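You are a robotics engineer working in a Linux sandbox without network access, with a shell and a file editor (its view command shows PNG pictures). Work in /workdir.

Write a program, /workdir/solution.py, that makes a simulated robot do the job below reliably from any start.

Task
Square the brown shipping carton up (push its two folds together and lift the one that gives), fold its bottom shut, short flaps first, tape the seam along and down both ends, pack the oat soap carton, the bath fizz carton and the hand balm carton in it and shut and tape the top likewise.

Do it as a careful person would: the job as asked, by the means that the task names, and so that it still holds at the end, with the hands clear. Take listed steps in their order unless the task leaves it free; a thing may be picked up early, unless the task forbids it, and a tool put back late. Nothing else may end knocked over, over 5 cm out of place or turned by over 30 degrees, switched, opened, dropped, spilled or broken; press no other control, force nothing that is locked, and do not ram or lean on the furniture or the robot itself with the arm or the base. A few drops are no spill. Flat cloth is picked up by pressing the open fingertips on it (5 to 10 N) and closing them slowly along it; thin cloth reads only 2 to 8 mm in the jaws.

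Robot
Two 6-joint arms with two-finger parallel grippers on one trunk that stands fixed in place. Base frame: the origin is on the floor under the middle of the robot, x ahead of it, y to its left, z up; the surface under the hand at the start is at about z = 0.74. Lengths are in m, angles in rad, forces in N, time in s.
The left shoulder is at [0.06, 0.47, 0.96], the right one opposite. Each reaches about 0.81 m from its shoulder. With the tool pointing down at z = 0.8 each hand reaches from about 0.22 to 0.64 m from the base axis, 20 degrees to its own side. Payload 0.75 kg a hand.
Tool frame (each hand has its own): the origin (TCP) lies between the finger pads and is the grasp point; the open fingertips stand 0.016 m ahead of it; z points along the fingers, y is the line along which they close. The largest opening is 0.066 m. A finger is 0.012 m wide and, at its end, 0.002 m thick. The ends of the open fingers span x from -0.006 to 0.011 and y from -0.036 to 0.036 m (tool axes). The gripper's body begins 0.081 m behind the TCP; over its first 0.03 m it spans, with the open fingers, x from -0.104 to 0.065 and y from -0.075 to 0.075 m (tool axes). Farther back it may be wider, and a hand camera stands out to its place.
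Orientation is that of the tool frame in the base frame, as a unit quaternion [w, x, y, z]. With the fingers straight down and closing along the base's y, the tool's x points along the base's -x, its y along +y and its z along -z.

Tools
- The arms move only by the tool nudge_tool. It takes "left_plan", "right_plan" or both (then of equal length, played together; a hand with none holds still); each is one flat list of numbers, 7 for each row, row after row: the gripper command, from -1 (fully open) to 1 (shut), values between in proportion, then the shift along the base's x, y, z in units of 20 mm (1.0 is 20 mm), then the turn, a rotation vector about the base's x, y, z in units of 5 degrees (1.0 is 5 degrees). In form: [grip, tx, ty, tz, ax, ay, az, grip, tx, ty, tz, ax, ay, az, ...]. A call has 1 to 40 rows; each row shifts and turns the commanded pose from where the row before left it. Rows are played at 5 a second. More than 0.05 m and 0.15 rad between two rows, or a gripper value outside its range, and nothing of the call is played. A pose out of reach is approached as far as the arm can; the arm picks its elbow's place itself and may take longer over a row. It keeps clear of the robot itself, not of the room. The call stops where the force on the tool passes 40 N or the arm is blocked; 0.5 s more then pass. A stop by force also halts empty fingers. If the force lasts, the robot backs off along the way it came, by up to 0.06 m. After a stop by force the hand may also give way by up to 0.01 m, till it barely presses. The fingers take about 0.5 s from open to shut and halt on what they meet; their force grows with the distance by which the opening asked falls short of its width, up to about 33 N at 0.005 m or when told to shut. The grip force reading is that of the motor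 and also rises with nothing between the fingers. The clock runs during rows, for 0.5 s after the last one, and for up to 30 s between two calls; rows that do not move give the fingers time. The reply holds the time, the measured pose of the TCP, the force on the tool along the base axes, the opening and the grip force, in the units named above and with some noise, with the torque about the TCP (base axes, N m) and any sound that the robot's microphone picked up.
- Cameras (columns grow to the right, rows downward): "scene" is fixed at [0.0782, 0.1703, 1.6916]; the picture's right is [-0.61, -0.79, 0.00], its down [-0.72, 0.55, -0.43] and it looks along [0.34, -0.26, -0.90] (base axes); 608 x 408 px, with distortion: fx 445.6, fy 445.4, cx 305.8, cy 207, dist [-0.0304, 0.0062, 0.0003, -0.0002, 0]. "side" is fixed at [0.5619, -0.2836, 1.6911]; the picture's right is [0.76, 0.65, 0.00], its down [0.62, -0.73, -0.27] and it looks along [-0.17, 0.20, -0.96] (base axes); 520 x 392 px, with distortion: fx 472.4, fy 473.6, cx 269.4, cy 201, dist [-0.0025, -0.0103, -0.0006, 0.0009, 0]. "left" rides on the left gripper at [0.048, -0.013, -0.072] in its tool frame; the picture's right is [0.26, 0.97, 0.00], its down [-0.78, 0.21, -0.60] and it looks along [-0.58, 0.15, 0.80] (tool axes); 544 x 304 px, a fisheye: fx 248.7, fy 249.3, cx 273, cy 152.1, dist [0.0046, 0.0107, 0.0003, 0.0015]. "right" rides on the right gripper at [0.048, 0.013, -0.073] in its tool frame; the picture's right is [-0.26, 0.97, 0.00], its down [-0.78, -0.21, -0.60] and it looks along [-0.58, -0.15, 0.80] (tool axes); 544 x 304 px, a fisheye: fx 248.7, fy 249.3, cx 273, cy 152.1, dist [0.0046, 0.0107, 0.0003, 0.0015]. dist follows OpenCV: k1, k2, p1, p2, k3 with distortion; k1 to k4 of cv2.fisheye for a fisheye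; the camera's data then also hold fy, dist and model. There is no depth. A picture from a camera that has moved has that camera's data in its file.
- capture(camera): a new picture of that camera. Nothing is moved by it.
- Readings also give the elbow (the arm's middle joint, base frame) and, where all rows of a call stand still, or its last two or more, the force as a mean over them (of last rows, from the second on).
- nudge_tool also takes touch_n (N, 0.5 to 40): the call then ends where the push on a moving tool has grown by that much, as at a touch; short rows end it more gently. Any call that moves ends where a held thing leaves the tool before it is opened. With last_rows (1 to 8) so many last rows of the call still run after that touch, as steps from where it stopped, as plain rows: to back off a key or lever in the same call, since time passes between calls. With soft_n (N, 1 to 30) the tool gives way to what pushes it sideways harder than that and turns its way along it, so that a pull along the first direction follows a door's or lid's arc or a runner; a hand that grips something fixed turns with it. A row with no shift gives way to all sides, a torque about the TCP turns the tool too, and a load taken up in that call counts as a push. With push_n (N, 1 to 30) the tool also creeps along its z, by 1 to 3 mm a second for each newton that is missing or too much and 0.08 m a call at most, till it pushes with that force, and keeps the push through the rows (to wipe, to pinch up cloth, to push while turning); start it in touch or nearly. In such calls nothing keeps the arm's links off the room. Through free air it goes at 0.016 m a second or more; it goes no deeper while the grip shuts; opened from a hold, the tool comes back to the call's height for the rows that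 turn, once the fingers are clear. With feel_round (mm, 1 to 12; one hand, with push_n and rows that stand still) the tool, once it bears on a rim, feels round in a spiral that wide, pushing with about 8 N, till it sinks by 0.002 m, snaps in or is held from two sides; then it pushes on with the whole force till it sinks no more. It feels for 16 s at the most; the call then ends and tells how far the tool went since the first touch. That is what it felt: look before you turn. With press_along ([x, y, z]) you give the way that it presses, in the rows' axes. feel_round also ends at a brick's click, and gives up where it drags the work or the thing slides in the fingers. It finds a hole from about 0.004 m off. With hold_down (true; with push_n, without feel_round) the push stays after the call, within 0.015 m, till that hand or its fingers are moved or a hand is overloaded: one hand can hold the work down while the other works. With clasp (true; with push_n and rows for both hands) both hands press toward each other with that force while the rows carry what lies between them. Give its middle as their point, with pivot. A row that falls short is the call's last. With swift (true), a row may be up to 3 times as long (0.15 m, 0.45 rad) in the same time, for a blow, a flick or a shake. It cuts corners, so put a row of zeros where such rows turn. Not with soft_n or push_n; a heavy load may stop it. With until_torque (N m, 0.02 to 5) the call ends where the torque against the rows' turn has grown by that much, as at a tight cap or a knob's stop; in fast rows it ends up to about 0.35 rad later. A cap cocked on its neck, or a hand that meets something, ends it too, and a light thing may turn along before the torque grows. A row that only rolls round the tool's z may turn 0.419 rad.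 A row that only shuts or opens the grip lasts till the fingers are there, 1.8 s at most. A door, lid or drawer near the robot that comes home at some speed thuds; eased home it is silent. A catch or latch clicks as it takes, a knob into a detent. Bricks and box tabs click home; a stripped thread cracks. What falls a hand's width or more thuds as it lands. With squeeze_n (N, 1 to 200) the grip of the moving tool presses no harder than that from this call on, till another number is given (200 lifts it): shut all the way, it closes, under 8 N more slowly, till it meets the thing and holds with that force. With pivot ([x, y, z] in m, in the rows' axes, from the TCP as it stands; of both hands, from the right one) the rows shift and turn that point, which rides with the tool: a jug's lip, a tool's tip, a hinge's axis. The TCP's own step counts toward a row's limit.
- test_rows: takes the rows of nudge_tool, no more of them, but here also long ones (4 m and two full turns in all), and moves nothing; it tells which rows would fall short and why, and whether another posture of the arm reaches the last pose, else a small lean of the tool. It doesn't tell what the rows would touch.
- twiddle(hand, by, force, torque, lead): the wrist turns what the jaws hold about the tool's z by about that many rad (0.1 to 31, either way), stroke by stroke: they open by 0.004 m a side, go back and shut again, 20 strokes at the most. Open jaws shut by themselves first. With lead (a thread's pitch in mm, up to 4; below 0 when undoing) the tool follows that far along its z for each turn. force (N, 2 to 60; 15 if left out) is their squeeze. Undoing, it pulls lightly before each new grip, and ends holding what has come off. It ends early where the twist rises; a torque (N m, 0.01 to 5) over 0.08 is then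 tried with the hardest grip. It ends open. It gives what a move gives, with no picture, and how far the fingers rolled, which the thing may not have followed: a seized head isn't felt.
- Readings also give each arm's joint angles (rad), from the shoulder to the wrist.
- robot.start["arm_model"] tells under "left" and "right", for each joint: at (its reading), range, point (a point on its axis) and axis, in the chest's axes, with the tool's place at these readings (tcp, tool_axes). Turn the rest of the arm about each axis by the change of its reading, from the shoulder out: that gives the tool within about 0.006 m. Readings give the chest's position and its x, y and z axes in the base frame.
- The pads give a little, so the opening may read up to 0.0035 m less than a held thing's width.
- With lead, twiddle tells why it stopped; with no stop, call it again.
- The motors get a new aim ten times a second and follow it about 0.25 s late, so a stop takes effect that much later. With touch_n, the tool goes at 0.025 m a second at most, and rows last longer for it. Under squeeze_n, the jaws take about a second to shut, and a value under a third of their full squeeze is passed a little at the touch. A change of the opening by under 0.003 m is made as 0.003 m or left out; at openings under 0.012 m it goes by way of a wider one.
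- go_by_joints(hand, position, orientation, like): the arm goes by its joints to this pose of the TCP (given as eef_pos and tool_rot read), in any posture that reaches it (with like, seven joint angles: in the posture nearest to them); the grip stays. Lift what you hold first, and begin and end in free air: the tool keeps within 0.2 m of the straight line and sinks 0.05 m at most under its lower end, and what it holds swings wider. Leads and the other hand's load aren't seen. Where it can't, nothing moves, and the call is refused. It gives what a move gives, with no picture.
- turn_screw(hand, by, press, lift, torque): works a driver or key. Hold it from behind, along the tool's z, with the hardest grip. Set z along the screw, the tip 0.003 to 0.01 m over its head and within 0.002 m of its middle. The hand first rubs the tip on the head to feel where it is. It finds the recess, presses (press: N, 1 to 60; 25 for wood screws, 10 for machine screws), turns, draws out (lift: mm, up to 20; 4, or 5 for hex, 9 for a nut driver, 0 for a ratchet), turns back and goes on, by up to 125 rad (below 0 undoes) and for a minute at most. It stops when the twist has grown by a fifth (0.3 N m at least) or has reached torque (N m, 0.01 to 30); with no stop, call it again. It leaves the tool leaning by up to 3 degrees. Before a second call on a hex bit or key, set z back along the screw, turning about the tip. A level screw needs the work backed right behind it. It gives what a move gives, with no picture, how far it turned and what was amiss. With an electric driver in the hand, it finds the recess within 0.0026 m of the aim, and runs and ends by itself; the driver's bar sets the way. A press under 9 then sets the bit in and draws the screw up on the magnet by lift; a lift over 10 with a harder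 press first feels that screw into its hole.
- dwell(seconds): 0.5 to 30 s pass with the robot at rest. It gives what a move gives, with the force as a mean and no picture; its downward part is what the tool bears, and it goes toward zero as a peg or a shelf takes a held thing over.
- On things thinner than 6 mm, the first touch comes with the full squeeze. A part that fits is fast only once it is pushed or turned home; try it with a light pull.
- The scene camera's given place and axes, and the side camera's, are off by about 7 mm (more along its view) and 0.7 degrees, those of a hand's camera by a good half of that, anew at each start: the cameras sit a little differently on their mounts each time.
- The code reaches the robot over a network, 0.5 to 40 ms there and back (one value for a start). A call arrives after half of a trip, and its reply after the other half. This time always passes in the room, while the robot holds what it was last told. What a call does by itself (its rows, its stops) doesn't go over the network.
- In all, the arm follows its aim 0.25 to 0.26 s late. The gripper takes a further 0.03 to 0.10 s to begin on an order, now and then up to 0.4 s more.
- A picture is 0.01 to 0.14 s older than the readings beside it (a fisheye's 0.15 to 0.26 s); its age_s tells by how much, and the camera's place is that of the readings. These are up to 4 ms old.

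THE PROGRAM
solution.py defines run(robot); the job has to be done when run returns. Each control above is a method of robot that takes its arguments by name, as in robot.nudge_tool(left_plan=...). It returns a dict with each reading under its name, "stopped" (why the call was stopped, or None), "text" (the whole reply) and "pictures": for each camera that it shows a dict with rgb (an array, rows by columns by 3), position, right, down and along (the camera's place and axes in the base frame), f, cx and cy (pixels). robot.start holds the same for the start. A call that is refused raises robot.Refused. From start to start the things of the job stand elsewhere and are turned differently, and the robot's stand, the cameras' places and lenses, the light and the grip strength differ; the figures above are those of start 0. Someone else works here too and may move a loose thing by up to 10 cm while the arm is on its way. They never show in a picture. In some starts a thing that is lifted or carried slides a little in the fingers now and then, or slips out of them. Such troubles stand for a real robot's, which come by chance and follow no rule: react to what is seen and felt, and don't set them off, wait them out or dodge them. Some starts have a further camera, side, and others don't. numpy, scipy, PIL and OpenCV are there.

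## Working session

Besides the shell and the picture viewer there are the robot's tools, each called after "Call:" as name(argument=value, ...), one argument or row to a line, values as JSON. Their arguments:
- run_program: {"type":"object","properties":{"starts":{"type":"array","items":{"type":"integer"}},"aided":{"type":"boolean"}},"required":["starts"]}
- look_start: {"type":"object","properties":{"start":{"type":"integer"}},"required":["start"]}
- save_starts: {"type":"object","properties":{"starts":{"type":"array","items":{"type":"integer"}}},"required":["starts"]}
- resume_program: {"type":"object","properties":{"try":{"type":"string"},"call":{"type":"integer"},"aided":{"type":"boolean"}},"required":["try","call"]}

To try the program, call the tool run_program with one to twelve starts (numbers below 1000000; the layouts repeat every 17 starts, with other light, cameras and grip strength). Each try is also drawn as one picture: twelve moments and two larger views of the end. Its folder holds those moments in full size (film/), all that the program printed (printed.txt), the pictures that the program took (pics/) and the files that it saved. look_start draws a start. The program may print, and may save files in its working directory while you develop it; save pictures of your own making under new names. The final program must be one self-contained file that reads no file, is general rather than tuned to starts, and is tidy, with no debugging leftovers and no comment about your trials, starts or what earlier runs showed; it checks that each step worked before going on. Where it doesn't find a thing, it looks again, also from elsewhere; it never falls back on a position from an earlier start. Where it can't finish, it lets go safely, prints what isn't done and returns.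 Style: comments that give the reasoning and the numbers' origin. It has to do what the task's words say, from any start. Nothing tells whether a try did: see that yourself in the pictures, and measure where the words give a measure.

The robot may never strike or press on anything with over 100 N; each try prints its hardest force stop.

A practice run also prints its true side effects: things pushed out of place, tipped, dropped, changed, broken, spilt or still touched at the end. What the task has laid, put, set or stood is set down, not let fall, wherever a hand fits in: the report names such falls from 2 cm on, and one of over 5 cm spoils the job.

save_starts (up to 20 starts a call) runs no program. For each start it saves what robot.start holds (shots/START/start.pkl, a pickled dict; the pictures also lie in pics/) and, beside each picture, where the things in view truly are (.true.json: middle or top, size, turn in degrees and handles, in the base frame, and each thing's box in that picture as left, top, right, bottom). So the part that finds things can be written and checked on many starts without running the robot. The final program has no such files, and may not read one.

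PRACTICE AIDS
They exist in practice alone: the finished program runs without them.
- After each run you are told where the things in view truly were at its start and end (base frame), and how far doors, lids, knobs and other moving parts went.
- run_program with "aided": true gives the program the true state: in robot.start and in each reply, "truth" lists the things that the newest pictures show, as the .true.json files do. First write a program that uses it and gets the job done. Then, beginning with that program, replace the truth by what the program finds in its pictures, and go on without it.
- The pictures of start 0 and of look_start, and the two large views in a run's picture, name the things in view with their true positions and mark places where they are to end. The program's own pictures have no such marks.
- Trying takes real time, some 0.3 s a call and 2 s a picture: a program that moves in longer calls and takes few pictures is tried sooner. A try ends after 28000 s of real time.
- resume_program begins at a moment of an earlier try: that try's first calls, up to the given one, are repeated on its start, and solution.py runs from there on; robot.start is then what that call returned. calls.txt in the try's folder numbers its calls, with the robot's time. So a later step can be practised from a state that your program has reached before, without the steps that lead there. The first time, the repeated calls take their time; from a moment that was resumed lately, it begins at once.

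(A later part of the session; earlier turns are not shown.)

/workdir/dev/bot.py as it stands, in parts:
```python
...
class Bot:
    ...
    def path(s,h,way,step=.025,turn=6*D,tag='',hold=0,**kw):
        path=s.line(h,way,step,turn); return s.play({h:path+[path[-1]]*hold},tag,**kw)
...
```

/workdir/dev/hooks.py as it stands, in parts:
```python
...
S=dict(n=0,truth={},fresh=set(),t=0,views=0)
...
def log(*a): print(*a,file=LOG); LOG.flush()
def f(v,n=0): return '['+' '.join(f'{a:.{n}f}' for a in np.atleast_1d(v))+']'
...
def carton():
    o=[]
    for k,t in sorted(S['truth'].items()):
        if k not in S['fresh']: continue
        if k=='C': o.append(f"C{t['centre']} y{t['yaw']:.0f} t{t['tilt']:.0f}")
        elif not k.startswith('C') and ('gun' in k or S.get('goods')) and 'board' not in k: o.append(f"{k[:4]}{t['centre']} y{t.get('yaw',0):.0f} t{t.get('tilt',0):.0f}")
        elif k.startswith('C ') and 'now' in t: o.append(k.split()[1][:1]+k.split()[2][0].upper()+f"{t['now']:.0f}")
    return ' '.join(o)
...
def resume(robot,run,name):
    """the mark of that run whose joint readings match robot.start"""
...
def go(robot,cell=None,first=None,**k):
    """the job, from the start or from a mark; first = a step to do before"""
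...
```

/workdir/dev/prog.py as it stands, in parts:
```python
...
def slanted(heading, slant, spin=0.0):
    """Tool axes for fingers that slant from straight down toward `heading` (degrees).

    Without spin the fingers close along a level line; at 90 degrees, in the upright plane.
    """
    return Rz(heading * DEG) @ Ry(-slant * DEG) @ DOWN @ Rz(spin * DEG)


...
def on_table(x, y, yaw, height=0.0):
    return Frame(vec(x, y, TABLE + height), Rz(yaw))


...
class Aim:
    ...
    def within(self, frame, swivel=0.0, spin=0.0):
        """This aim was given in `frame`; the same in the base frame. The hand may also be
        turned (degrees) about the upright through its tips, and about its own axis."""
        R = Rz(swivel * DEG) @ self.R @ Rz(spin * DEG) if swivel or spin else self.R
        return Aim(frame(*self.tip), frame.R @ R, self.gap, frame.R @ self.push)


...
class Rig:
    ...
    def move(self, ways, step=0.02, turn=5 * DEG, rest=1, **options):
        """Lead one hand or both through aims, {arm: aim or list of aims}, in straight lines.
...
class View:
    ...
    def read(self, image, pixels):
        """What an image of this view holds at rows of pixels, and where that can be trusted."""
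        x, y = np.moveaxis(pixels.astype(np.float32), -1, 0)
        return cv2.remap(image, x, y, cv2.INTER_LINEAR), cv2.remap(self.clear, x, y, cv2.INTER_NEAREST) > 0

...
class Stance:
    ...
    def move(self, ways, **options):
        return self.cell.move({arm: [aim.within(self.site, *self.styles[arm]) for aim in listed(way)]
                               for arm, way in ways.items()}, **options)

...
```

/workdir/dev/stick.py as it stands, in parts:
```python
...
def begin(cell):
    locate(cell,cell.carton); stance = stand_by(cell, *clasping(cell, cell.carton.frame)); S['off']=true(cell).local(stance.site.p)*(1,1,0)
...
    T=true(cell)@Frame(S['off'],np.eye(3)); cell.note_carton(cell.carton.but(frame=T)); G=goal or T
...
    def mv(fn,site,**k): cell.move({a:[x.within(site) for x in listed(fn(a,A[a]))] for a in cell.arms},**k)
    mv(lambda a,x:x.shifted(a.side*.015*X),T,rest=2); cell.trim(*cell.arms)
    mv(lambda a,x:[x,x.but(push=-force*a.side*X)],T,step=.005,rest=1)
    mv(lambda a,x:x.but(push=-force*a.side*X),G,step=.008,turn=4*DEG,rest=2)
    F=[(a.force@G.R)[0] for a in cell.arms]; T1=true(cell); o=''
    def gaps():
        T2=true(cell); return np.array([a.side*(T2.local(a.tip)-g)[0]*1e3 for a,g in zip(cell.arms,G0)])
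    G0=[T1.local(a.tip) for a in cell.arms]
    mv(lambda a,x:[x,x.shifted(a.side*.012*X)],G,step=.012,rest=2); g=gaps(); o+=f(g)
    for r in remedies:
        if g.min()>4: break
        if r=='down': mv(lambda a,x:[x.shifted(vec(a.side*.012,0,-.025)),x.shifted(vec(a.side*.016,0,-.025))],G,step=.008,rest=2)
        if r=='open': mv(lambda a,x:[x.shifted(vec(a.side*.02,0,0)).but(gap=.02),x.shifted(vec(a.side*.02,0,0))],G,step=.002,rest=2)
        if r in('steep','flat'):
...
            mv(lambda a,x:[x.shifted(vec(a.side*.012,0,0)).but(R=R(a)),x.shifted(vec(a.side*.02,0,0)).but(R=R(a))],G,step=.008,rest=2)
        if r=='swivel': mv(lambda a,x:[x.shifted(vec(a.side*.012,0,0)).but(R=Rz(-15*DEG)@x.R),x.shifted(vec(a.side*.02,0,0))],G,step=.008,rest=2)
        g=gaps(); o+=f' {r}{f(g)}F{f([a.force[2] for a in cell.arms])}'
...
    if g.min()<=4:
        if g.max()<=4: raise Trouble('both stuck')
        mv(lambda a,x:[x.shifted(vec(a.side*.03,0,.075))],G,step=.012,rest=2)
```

Call:
resume_program(
  try="069_start1",
  call=823,
  aided=true,
)

```text
start 1: the program ran to its end; ended at 1364 s after 187 calls; force stops 1, the hardest at 48 N; side effects: carton right is still touched; carton left is still touched; picture: runs/077_start1/film.png
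truly, at the start (base frame, m): brown shipping carton middle [0.395, -0.142, 0.742], turned -52.0 degrees; oat soap carton middle [0.567, 0.205, 0.764], turned 145.0 degrees; brown shipping carton inside top [0.36, -0.17, 0.818], turned -52.0 degrees; bath fizz carton middle [0.507, 0.147, 0.768], turned 145.0 degrees; hand balm carton middle [0.465, 0.078, 0.765], turned 145.0 degrees; brown shipping carton front bottom flap middle [0.325, -0.197, 0.742], turned to 0.0 degrees (shut 90.0, open 0.0); brown shipping carton left wall middle [0.373, -0.115, 0.748], turned to 2.0 degrees (shut 90.0, open 0.0); brown shipping carton left bottom flap middle [0.306, -0.167, 0.748], turned to 0.0 degrees (shut 90.0, open 0.0); brown shipping carton back wall middle [0.487, -0.261, 0.751], turned to 178.0 degrees (shut 90.0, open 0.0); brown shipping carton back bottom flap middle [0.417, -0.315, 0.751], turned to 0.0 degrees (shut 90.0, open 0.0); brown shipping carton left top flap middle [0.44, -0.062, 0.748], turned to 0.0 degrees (shut 90.0, open 0.0); brown shipping carton front top flap middle [0.465, -0.088, 0.742], turned to 0.0 degrees (shut 90.0, open 0.0); brown shipping carton right wall middle [0.509, -0.288, 0.744], turned to 2.0 degrees (shut 90.0, open 0.0); brown shipping carton right bottom flap middle [0.442, -0.341, 0.744], turned to -0.0 degrees (shut 90.0, open 0.0); brown shipping carton back top flap middle [0.557, -0.206, 0.751], turned to 0.0 degrees (shut 90.0, open 0.0); brown shipping carton right top flap middle [0.576, -0.236, 0.744], turned to -0.0 degrees (shut 90.0, open 0.0)
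truly, at the end (base frame, m): brown shipping carton middle [0.43, -0.153, 0.792], turned -83.0 degrees; oat soap carton middle [0.374, -0.136, 0.762], turned -172.0 degrees; bath fizz carton middle [0.372, -0.19, 0.766], turned -172.0 degrees; hand balm carton middle [0.355, -0.157, 0.799], turned -172.0 degrees; brown shipping carton left top flap middle [0.341, -0.053, 0.877], turned to 1.3 degrees (shut 90.0, open 0.0); brown shipping carton right wall middle [0.367, -0.275, 0.792], turned to 88.8 degrees (shut 90.0, open 0.0); brown shipping carton right top flap middle [0.365, -0.261, 0.875], turned to 21.5 degrees (shut 90.0, open 0.0); brown shipping carton left wall middle [0.341, -0.052, 0.792], turned to 88.8 degrees (shut 90.0, open 0.0); brown shipping carton right bottom flap middle [0.362, -0.237, 0.745], turned to 89.7 degrees (shut 90.0, open 0.0); brown shipping carton left bottom flap middle [0.346, -0.09, 0.745], turned to 89.7 degrees (shut 90.0, open 0.0); brown shipping carton front top flap middle [0.429, -0.153, 0.881], turned to 0.9 degrees (shut 90.0, open 0.0); brown shipping carton back wall middle [0.278, -0.174, 0.792], turned to 91.2 degrees (shut 90.0, open 0.0); brown shipping carton back top flap middle [0.278, -0.174, 0.881], turned to 1.3 degrees (shut 90.0, open 0.0); brown shipping carton back bottom flap middle [0.315, -0.169, 0.742], turned to 90.0 degrees (shut 90.0, open 0.0); green work board middle [0.513, 0.145, 0.744], turned 145.0 degrees; red tape gun middle [0.497, -0.618, 0.769], turned 7.0 degrees
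truly, parts that move: brown shipping carton front bottom flap turns from 90 (shut) to 0 (open) degrees: 0 at the start, 0 to 90.3 on the way, 90.3 at the end; brown shipping carton left wall turns from 90 (shut) to 0 (open) degrees: 2 at the start, 2 to 88.9 on the way, 88.8 at the end; brown shipping carton left bottom flap turns from 90 (shut) to 0 (open) degrees: 0 at the start, 0 to 90 on the way, 89.7 at the end; brown shipping carton back wall turns from 90 (shut) to 0 (open) degrees: 178 at the start, 91.1 to 178 on the way, 91.2 at the end; brown shipping carton back bottom flap turns from 90 (shut) to 0 (open) degrees: 0 at the start, 0 to 90.3 on the way, 90 at the end; brown shipping carton left top flap turns from 90 (shut) to 0 (open) degrees: 0 at the start, -0.7 to 1.4 on the way, 1.3 at the end; brown shipping carton front top flap turns from 90 (shut) to 0 (open) degrees: 0 at the start, -0.1 to 3.1 on the way, 0.9 at the end; brown shipping carton right wall turns from 90 (shut) to 0 (open) degrees: 2 at the start, 2 to 88.9 on the way, 88.8 at the end
[#1009 t1364] Trouble while first: stopped in row 5 (right hand): the force on the tool passed its limit at 48 N (the readings are from after the stop); the commanded pose is now the measured one
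stopped at 1010
calls 1010 t 1364 wall 403
```

```bash
cd /workdir; grep "TRIAL\|PRINT" runs/077_start1/log.txt | sed 's/TRIAL//'
```

```text
 35 F[-17 13] [0 -2] down[-2 -0]F[14 31] flat[-1 9]F[12 0] steep[14 22]F[-0 10]
 35 F[-18 15] [1 17] down[-0 16]F[16 1] flat[15 22]F[-2 1]
 35 F[-14 12] [1 22] down[-0 21]F[14 1] flat[-0 20]F[10 0] steep[15 18]F[-1 8]
 35 F[-18 14] [0 15] down[1 14]F[15 0] flat[18 21]F[-1 0]
 35 F[-15 11] [1 24] down[1 23]F[15 1] flat[1 22]F[10 0] steep[13 30]F[-1 2]
 35 F[-16 14] [1 17] down[0 16]F[14 1] flat[19 21]F[-0 0]
 35 F[-15 11] [1 27] down[0 26]F[14 1] flat[0 22]F[8 1] steep[11 35]F[-1 1]
 35 F[-23 13] [1 19] down[2 20]F[15 1] flat[18 19]F[-1 0]
 35 F[-15 10] [1 28] down[-0 27]F[16 1] flat[0 21]F[10 1] steep[11 16]F[-1 5]
 35 F[-27 17] [1 10] down[-0 10]F[20 34] flat[16 15]F[-1 0]
 35 F[-22 14] [-3 29] down[-3 29]F[15 1] flat[-3 22]F[11 1] steep[-3 33]F[2 -0] swivel[-4 26]F[4 -0] open[-4 24]F[7 0]
PRINT Trouble while first: stopped in row 5 (right hand): the force on the tool passed its limit at 48 N (the readings are from after the stop); the commanded pose is now the measured one
```

```bash
cd /workdir
python3 - <<'E'
p='/workdir/dev/stick.py'; s=open(p).read()
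s=s.replace("""def trial2(cell,tag,remedies,slant=35,height=.085,force=12,goal=None):""","""def trial2(cell,tag,remedies,slant=35,height=.085,force=12,goal=None,swivel=0):""")
s=s.replace("""    A={a:Aim(vec(a.side*END,0,height),slanted(90+90*a.side,slant,90*a.side)) for a in cell.arms}
    def mv(fn,site,**k): cell.move({a:[x.within(site) for""","""    SL={cell.left:slant,cell.right:19}
    A={a:Aim(vec(a.side*(END+.002*(a.side>0)),0,height),slanted(90+90*a.side+swivel*(a.side<0),SL[a],90*a.side)) for a in cell.arms}
    def mv(fn,site,**k): cell.move({a:[x.within(site) for""")
s=s.replace("""R=lambda a:slanted(90+90*a.side,slant+(-17 if r=='steep' else 25),90*a.side)""","""R=lambda a:A[a].R if a.side>0 else slanted(0,17 if r=='steep' else 62,-90)""")
s=s.replace("""    log('TRIAL',tag,f'F{f(F)}',o)""","""    log('TRIAL',tag,f'F{f(F)}','slip',*[f(g[1:]*1e3-(0,height*1e3)+S['off'][1]*vec(-1e3,0)) for g in G0],o,[x for x in carton().split() if x[:2] in('lT','rT')])""")
open(p,'w').write(s)
E
cat > solution.py <<'E'
import sys; sys.path.insert(0,'/workdir/dev')
from stick import *
def run(robot):
    cell=resume(robot,'069','*')
    def first(cell):
        begin(cell)
        for slant,force,swivel in (35,5,0),(45,10,0),(55,10,0),(35,10,20),(35,7,0):
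            for k in range(4):
                trial2(cell,f'{slant} {force}N sw{swivel}',['flat','steep','flat'],slant=slant,force=force,swivel=swivel,goal=on_table(.39,-.16,(-62,-95)[k%2]*DEG))
    go(robot,cell,first=first,stop=lambda what,name,cell: what!='first',patience=0)
E
```

```text
(no output)
```

Call:
resume_program(
  try="069_start1",
  call=823,
  aided=true,
)

```text
start 1: the program ran to its end; ended at 1383 s after 214 calls; force stops 0; side effects: none; picture: runs/078_start1/film.png
truly, at the start (base frame, m): brown shipping carton middle [0.395, -0.142, 0.742], turned -52.0 degrees; oat soap carton middle [0.567, 0.205, 0.764], turned 145.0 degrees; brown shipping carton inside top [0.36, -0.17, 0.818], turned -52.0 degrees; bath fizz carton middle [0.507, 0.147, 0.768], turned 145.0 degrees; hand balm carton middle [0.465, 0.078, 0.765], turned 145.0 degrees; brown shipping carton front bottom flap middle [0.325, -0.197, 0.742], turned to 0.0 degrees (shut 90.0, open 0.0); brown shipping carton left wall middle [0.373, -0.115, 0.748], turned to 2.0 degrees (shut 90.0, open 0.0); brown shipping carton left bottom flap middle [0.306, -0.167, 0.748], turned to 0.0 degrees (shut 90.0, open 0.0); brown shipping carton back wall middle [0.487, -0.261, 0.751], turned to 178.0 degrees (shut 90.0, open 0.0); brown shipping carton back bottom flap middle [0.417, -0.315, 0.751], turned to 0.0 degrees (shut 90.0, open 0.0); brown shipping carton left top flap middle [0.44, -0.062, 0.748], turned to 0.0 degrees (shut 90.0, open 0.0); brown shipping carton front top flap middle [0.465, -0.088, 0.742], turned to 0.0 degrees (shut 90.0, open 0.0); brown shipping carton right wall middle [0.509, -0.288, 0.744], turned to 2.0 degrees (shut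 90.0, open 0.0); brown shipping carton right bottom flap middle [0.442, -0.341, 0.744], turned to -0.0 degrees (shut 90.0, open 0.0); brown shipping carton back top flap middle [0.557, -0.206, 0.751], turned to 0.0 degrees (shut 90.0, open 0.0); brown shipping carton right top flap middle [0.576, -0.236, 0.744], turned to -0.0 degrees (shut 90.0, open 0.0)
truly, at the end (base frame, m): brown shipping carton middle [0.459, -0.158, 0.792], turned -92.0 degrees; oat soap carton middle [0.406, -0.132, 0.762], turned 178.0 degrees; bath fizz carton middle [0.395, -0.184, 0.766], turned 179.0 degrees; hand balm carton middle [0.384, -0.15, 0.799], turned 179.0 degrees; brown shipping carton left top flap middle [0.385, -0.046, 0.877], turned to 1.4 degrees (shut 90.0, open 0.0); brown shipping carton left wall middle [0.385, -0.045, 0.792], turned to 88.9 degrees (shut 90.0, open 0.0); brown shipping carton right top flap middle [0.378, -0.268, 0.877], turned to 1.3 degrees (shut 90.0, open 0.0); brown shipping carton right wall middle [0.378, -0.269, 0.792], turned to 88.9 degrees (shut 90.0, open 0.0); brown shipping carton left bottom flap middle [0.385, -0.083, 0.745], turned to 89.7 degrees (shut 90.0, open 0.0); brown shipping carton right bottom flap middle [0.379, -0.231, 0.745], turned to 89.7 degrees (shut 90.0, open 0.0); brown shipping carton front top flap middle [0.459, -0.158, 0.881], turned to -0.1 degrees (shut 90.0, open 0.0); brown shipping carton back top flap middle [0.305, -0.156, 0.881], turned to 0.7 degrees (shut 90.0, open 0.0); brown shipping carton back wall middle [0.305, -0.156, 0.792], turned to 91.1 degrees (shut 90.0, open 0.0); brown shipping carton back bottom flap middle [0.343, -0.157, 0.742], turned to 90.0 degrees (shut 90.0, open 0.0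); green work board middle [0.513, 0.145, 0.744], turned 145.0 degrees; red tape gun middle [0.497, -0.618, 0.769], turned 7.0 degrees
truly, parts that move: brown shipping carton front bottom flap turns from 90 (shut) to 0 (open) degrees: 0 at the start, 0 to 90.3 on the way, 90.3 at the end; brown shipping carton left wall turns from 90 (shut) to 0 (open) degrees: 2 at the start, 2 to 88.9 on the way, 88.9 at the end; brown shipping carton left bottom flap turns from 90 (shut) to 0 (open) degrees: 0 at the start, 0 to 90 on the way, 89.7 at the end; brown shipping carton back wall turns from 90 (shut) to 0 (open) degrees: 178 at the start, 91.1 to 178 on the way, 91.1 at the end; brown shipping carton back bottom flap turns from 90 (shut) to 0 (open) degrees: 0 at the start, 0 to 90.3 on the way, 90 at the end; brown shipping carton left top flap turns from 90 (shut) to 0 (open) degrees: 0 at the start, -0.7 to 9.1 on the way, 1.4 at the end; brown shipping carton front top flap turns from 90 (shut) to 0 (open) degrees: 0 at the start, -0.1 to 0 on the way, -0.1 at the end; brown shipping carton right wall turns from 90 (shut) to 0 (open) degrees: 2 at the start, 2 to 88.9 on the way, 88.9 at the end
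stopped at 1037
calls 1037 t 1383 wall 360
```

```bash
cd /workdir; grep "TRIAL\|PRINT" runs/078_start1/log.txt | sed 's/TRIAL//'
```

```text
 35 5N sw0 F[-5 6] slip [-1 2] [2 2] [13 11] ['lT-1', 'rT1']
 35 5N sw0 F[-9 6] slip [3 8] [0 -0] [-1 16] flat[14 22]F[-2 -2] ['lT-1', 'rT1']
 35 5N sw0 F[-0 4] slip [-4 -4] [-1 0] [14 13] ['lT-1', 'rT1']
 35 5N sw0 F[-10 6] slip [-0 9] [-1 1] [11 10] ['lT-1', 'rT1']
 45 10N sw0 F[-8 11] slip [3 5] [2 2] [13 11] ['lT-1', 'rT1']
 45 10N sw0 F[-17 12] slip [-0 25] [3 3] [12 8] ['lT1', 'rT1']
 45 10N sw0 F[-9 11] slip [-5 -3] [-1 3] [11 12] ['lT1', 'rT1']
 45 10N sw0 F[-16 12] slip [-1 24] [-1 2] [12 9] ['lT1', 'rT1']
 55 10N sw0 F[-6 9] slip [-18 -11] [-0 3] [8 8] ['lT1', 'rT1']
 55 10N sw0 F[-11 10] slip [-4 0] [0 -2] [13 11] ['lT1', 'rT1']
 55 10N sw0 F[-5 10] slip [-14 -4] [3 2] [9 8] ['lT1', 'rT1']
 55 10N sw0 F[-14 10] slip [-1 1] [-1 -2] [11 10] ['lT1', 'rT1']
 35 10N sw20 F[-14 12] slip [3 10] [1 2] [-1 18] flat[-0 18]F[-1 -0] steep[10 16]F[-1 -0] ['lT1', 'rT1']
 35 10N sw20 F[-16 13] slip [0 2] [0 0] [1 15] flat[8 28]F[-1 -1] ['lT1', 'rT1']
 35 10N sw20 F[-15 12] slip [4 9] [-0 0] [-0 19] flat[0 19]F[-1 -0] steep[9 17]F[-1 -0] ['lT1', 'rT1']
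 35 10N sw20 F[-14 11] slip [3 1] [0 2] [-1 18] flat[7 33]F[-1 -2] ['lT1', 'rT1']
 35 7N sw0 F[-4 7] slip [4 7] [-1 -0] [13 10] ['lT1', 'rT1']
 35 7N sw0 F[-12 8] slip [1 4] [-2 0] [-0 15] flat[13 25]F[-1 -1] ['lT1', 'rT1']
 35 7N sw0 F[-3 8] slip [1 6] [1 -2] [15 10] ['lT1', 'rT1']
 35 7N sw0 F[-13 9] slip [1 6] [-1 -3] [0 16] flat[13 25]F[-0 -2] ['lT1', 'rT1']
```

```bash
cd /workdir && cat src/60_moving.py && wc -l src/*.py
```

```text
# ======================================================================================
# Moving the carton. The two arms share only a small part of the table, so each step first
# has the carton brought to a site that suits it.
#
# A fingertip has a good hold on card when it points within 16 degrees of square at it, or
# when it is tipped so far that the finger's back touches. In between it slides.
# ======================================================================================

SWIVELS, EITHER_WAY = (0, -12, 12, -24, 24), (0, 180)


def floppy(cell):
    """Until its bottom is taped, the table's friction would shear or trip the squared carton."""
    return cell.carton.posture != "flat" and not cell.sealed


def sliding(cell, goal, arm, touch, push, swivels=SWIVELS):
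    """A hand's way while the carton slides to `goal`, in the frame of its present site:
    above, near, touching, pushing, going along in stages, and all that in reverse."""
    start = cell.carton.frame
    stages = [start.inverse() @ between(start, goal, part) for part in np.linspace(0, 1, 5)]
    coming = [touch.shifted(0.08 * Z - 0.04 * unit(push)), touch.shifted(-0.015 * unit(push)), touch, touch.but(push=push)]
    along = [coming[-1].shifted(0.013 * floppy(cell) * Z).within(stage) for stage in stages]
    return Way(arm, coming + along + [aim.within(stages[-1]) for aim in coming[::-1]], swivels, EITHER_WAY)


def dragging(cell, goal, u=(RIGHT_FOLD - END) / 2):
    """The flat carton under the right fingertips. They cannot turn it; they only twist on it."""
    touch = Aim(vec(u, 0, 0.012), slanted(90, 0), WIDEST)
    return [sliding(cell, goal, cell.right, touch, -7 * Z, (0, -45, 45, 90))]


def steering(cell, goal):
    """The flat carton under both hands, far apart. The left one reaches it with a finger's back."""
    touch = Aim(vec(-0.08, 0, 0.008), slanted(0, 44, -90))
    return [sliding(cell, goal, cell.left, touch, -8 * Z, (0, 20, -20, 40, 60)), *dragging(cell, goal, 0.17)]


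def clasping(cell, goal):
    """The squared carton's ends between the backs of the fingers: below where the tape comes,
    but so high that the hands' rails pass over the flaps.

    Lying open, it shears back toward flat until a wall meets a finger's back, which slopes by
    23 degrees. So the right hand then stands steeper, and holds it within 4 degrees of square.
    """
    carton = cell.carton
    height = max(0.085, carton.shape()[..., 2].max() - 0.1)
    lean = height * np.tan(carton.skew) * carton.lies
    holds = (35, SWIVELS), ((27, SWIVELS[:3]) if carton.posture == "lying" else (35, SWIVELS))
    return [sliding(cell, goal, arm, Aim(vec(lean + arm.side * END, 0, height), slanted(90 + 90 * arm.side, slant, 90 * arm.side)),
                    -7 * arm.side * X, swivels) for arm, (slant, swivels) in zip(cell.arms, holds)]


def carry(cell, stance, ways, lifts):
    """Follow the ways of a clasp or a drag. Going up, the arms lag by as much as 15 mm, and
    unequally. So at each of the aims numbered in `lifts`, their heights are put right."""
    def follow(first, last, **options):
        stance.move({way.arm: way.aims[first:last] for way in ways}, **options)

    follow(1, 2, rest=2)
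    cell.trim(*stance.styles)
    follow(2, 4, step=0.005)
    biases = {arm: arm.bias for arm in stance.styles}
    for first, last in zip([3, *lifts], [*lifts, -5]):
        follow(first + 1, last + 1, step=0.008, turn=4 * DEG, rest=2)
        if last > 0:
            cell.trim(*stance.styles, only=Z, within=0.003)
    if cell.carton.posture == "flat":  # pressed to the table, it holds the hands back by some 10 mm
        cell.trim(*stance.styles, only=(X, Y), within=0.003)
    for arm, bias in biases.items():
        arm.bias = bias
    follow(-4, -3, step=0.006, rest=2)
    follow(-3, None, step=0.012, rest=0)


def shift(cell, goal, means):
    """Slide the carton over the table to `goal`, and look where it has got to."""
    stance = stand_by(cell, *means(cell, goal))
    carry(cell, stance, means(cell, goal), [4] * floppy(cell))
    cell.note_carton(cell.carton.but(frame=goal))
    locate(cell, cell.carton)


def search_site(cell, needs, means):
    """A site with good ease that is not needlessly far, and its ease: by trying at random,
    first round the usual site and then ever closer round the best one."""
    here, best = cell.carton.frame, (-np.inf, None, None)
    outline = here.local(cell.carton.outline())
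    for k, scale in enumerate([*[1.2] * 100, *np.geomspace(1, 0.1, 250)]):
        near = needs.usual if k < 100 else best[1]
        x, y, yaw = (*near.p[:2], near.yaw) + scale * cell.random.normal(size=3) * (0.03, 0.05, 12 * DEG)
        site = on_table(x, y, here.yaw if means is dragging else yaw)
        floor = best[0] + apart(here, site)
        ease = cell.ease(needs, site, floor) if floor < 1 else floor
        if ease > floor:
            # The way there needs only half as much ease as the work.
            passed = [here.local(between(here, site, part).world(outline)) for part in (0.5, 0.75)]
            ease = min(ease, 2 * cell.ease(Needs(means(cell, site), np.vstack(passed)), here, floor / 2))
        if ease > floor:
            best = ease - apart(here, site), site, ease
    return best[1:]


def choose_site(cell, needs, means):
    """The search can get stuck in a poor place; then it starts over."""
    results = [search_site(cell, needs, means)]
    while len(results) < 5 and results[-1][1] < 0.6:
        results.append(search_site(cell, needs, means))
    return max(results, key=lambda result: result[1])


def bring(cell, needs, means=clasping, least=0.15):
    """Try to have the carton stand where `needs` are met with at least that ease."""
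    for _ in range(5):
        now = cell.ease(needs, cell.carton.frame)
        site, best = choose_site(cell, needs, means) if now < 0.55 else (None, 0)
        if now > max(least, 0.6 * best) or best < least:
            break
        shift(cell, site, means)
    return cell.ease(needs, cell.carton.frame) > least
   141 src/10_geometry.py
   454 src/20_arm.py
   170 src/30_camera.py
   179 src/40_vision.py
   218 src/50_things.py
   216 src/55_cell.py
   120 src/60_moving.py
   147 src/62_squaring.py
   112 src/64_flaps.py
   213 src/66_taping.py
   203 src/68_packing.py
   100 src/80_job.py
  2273 total
```

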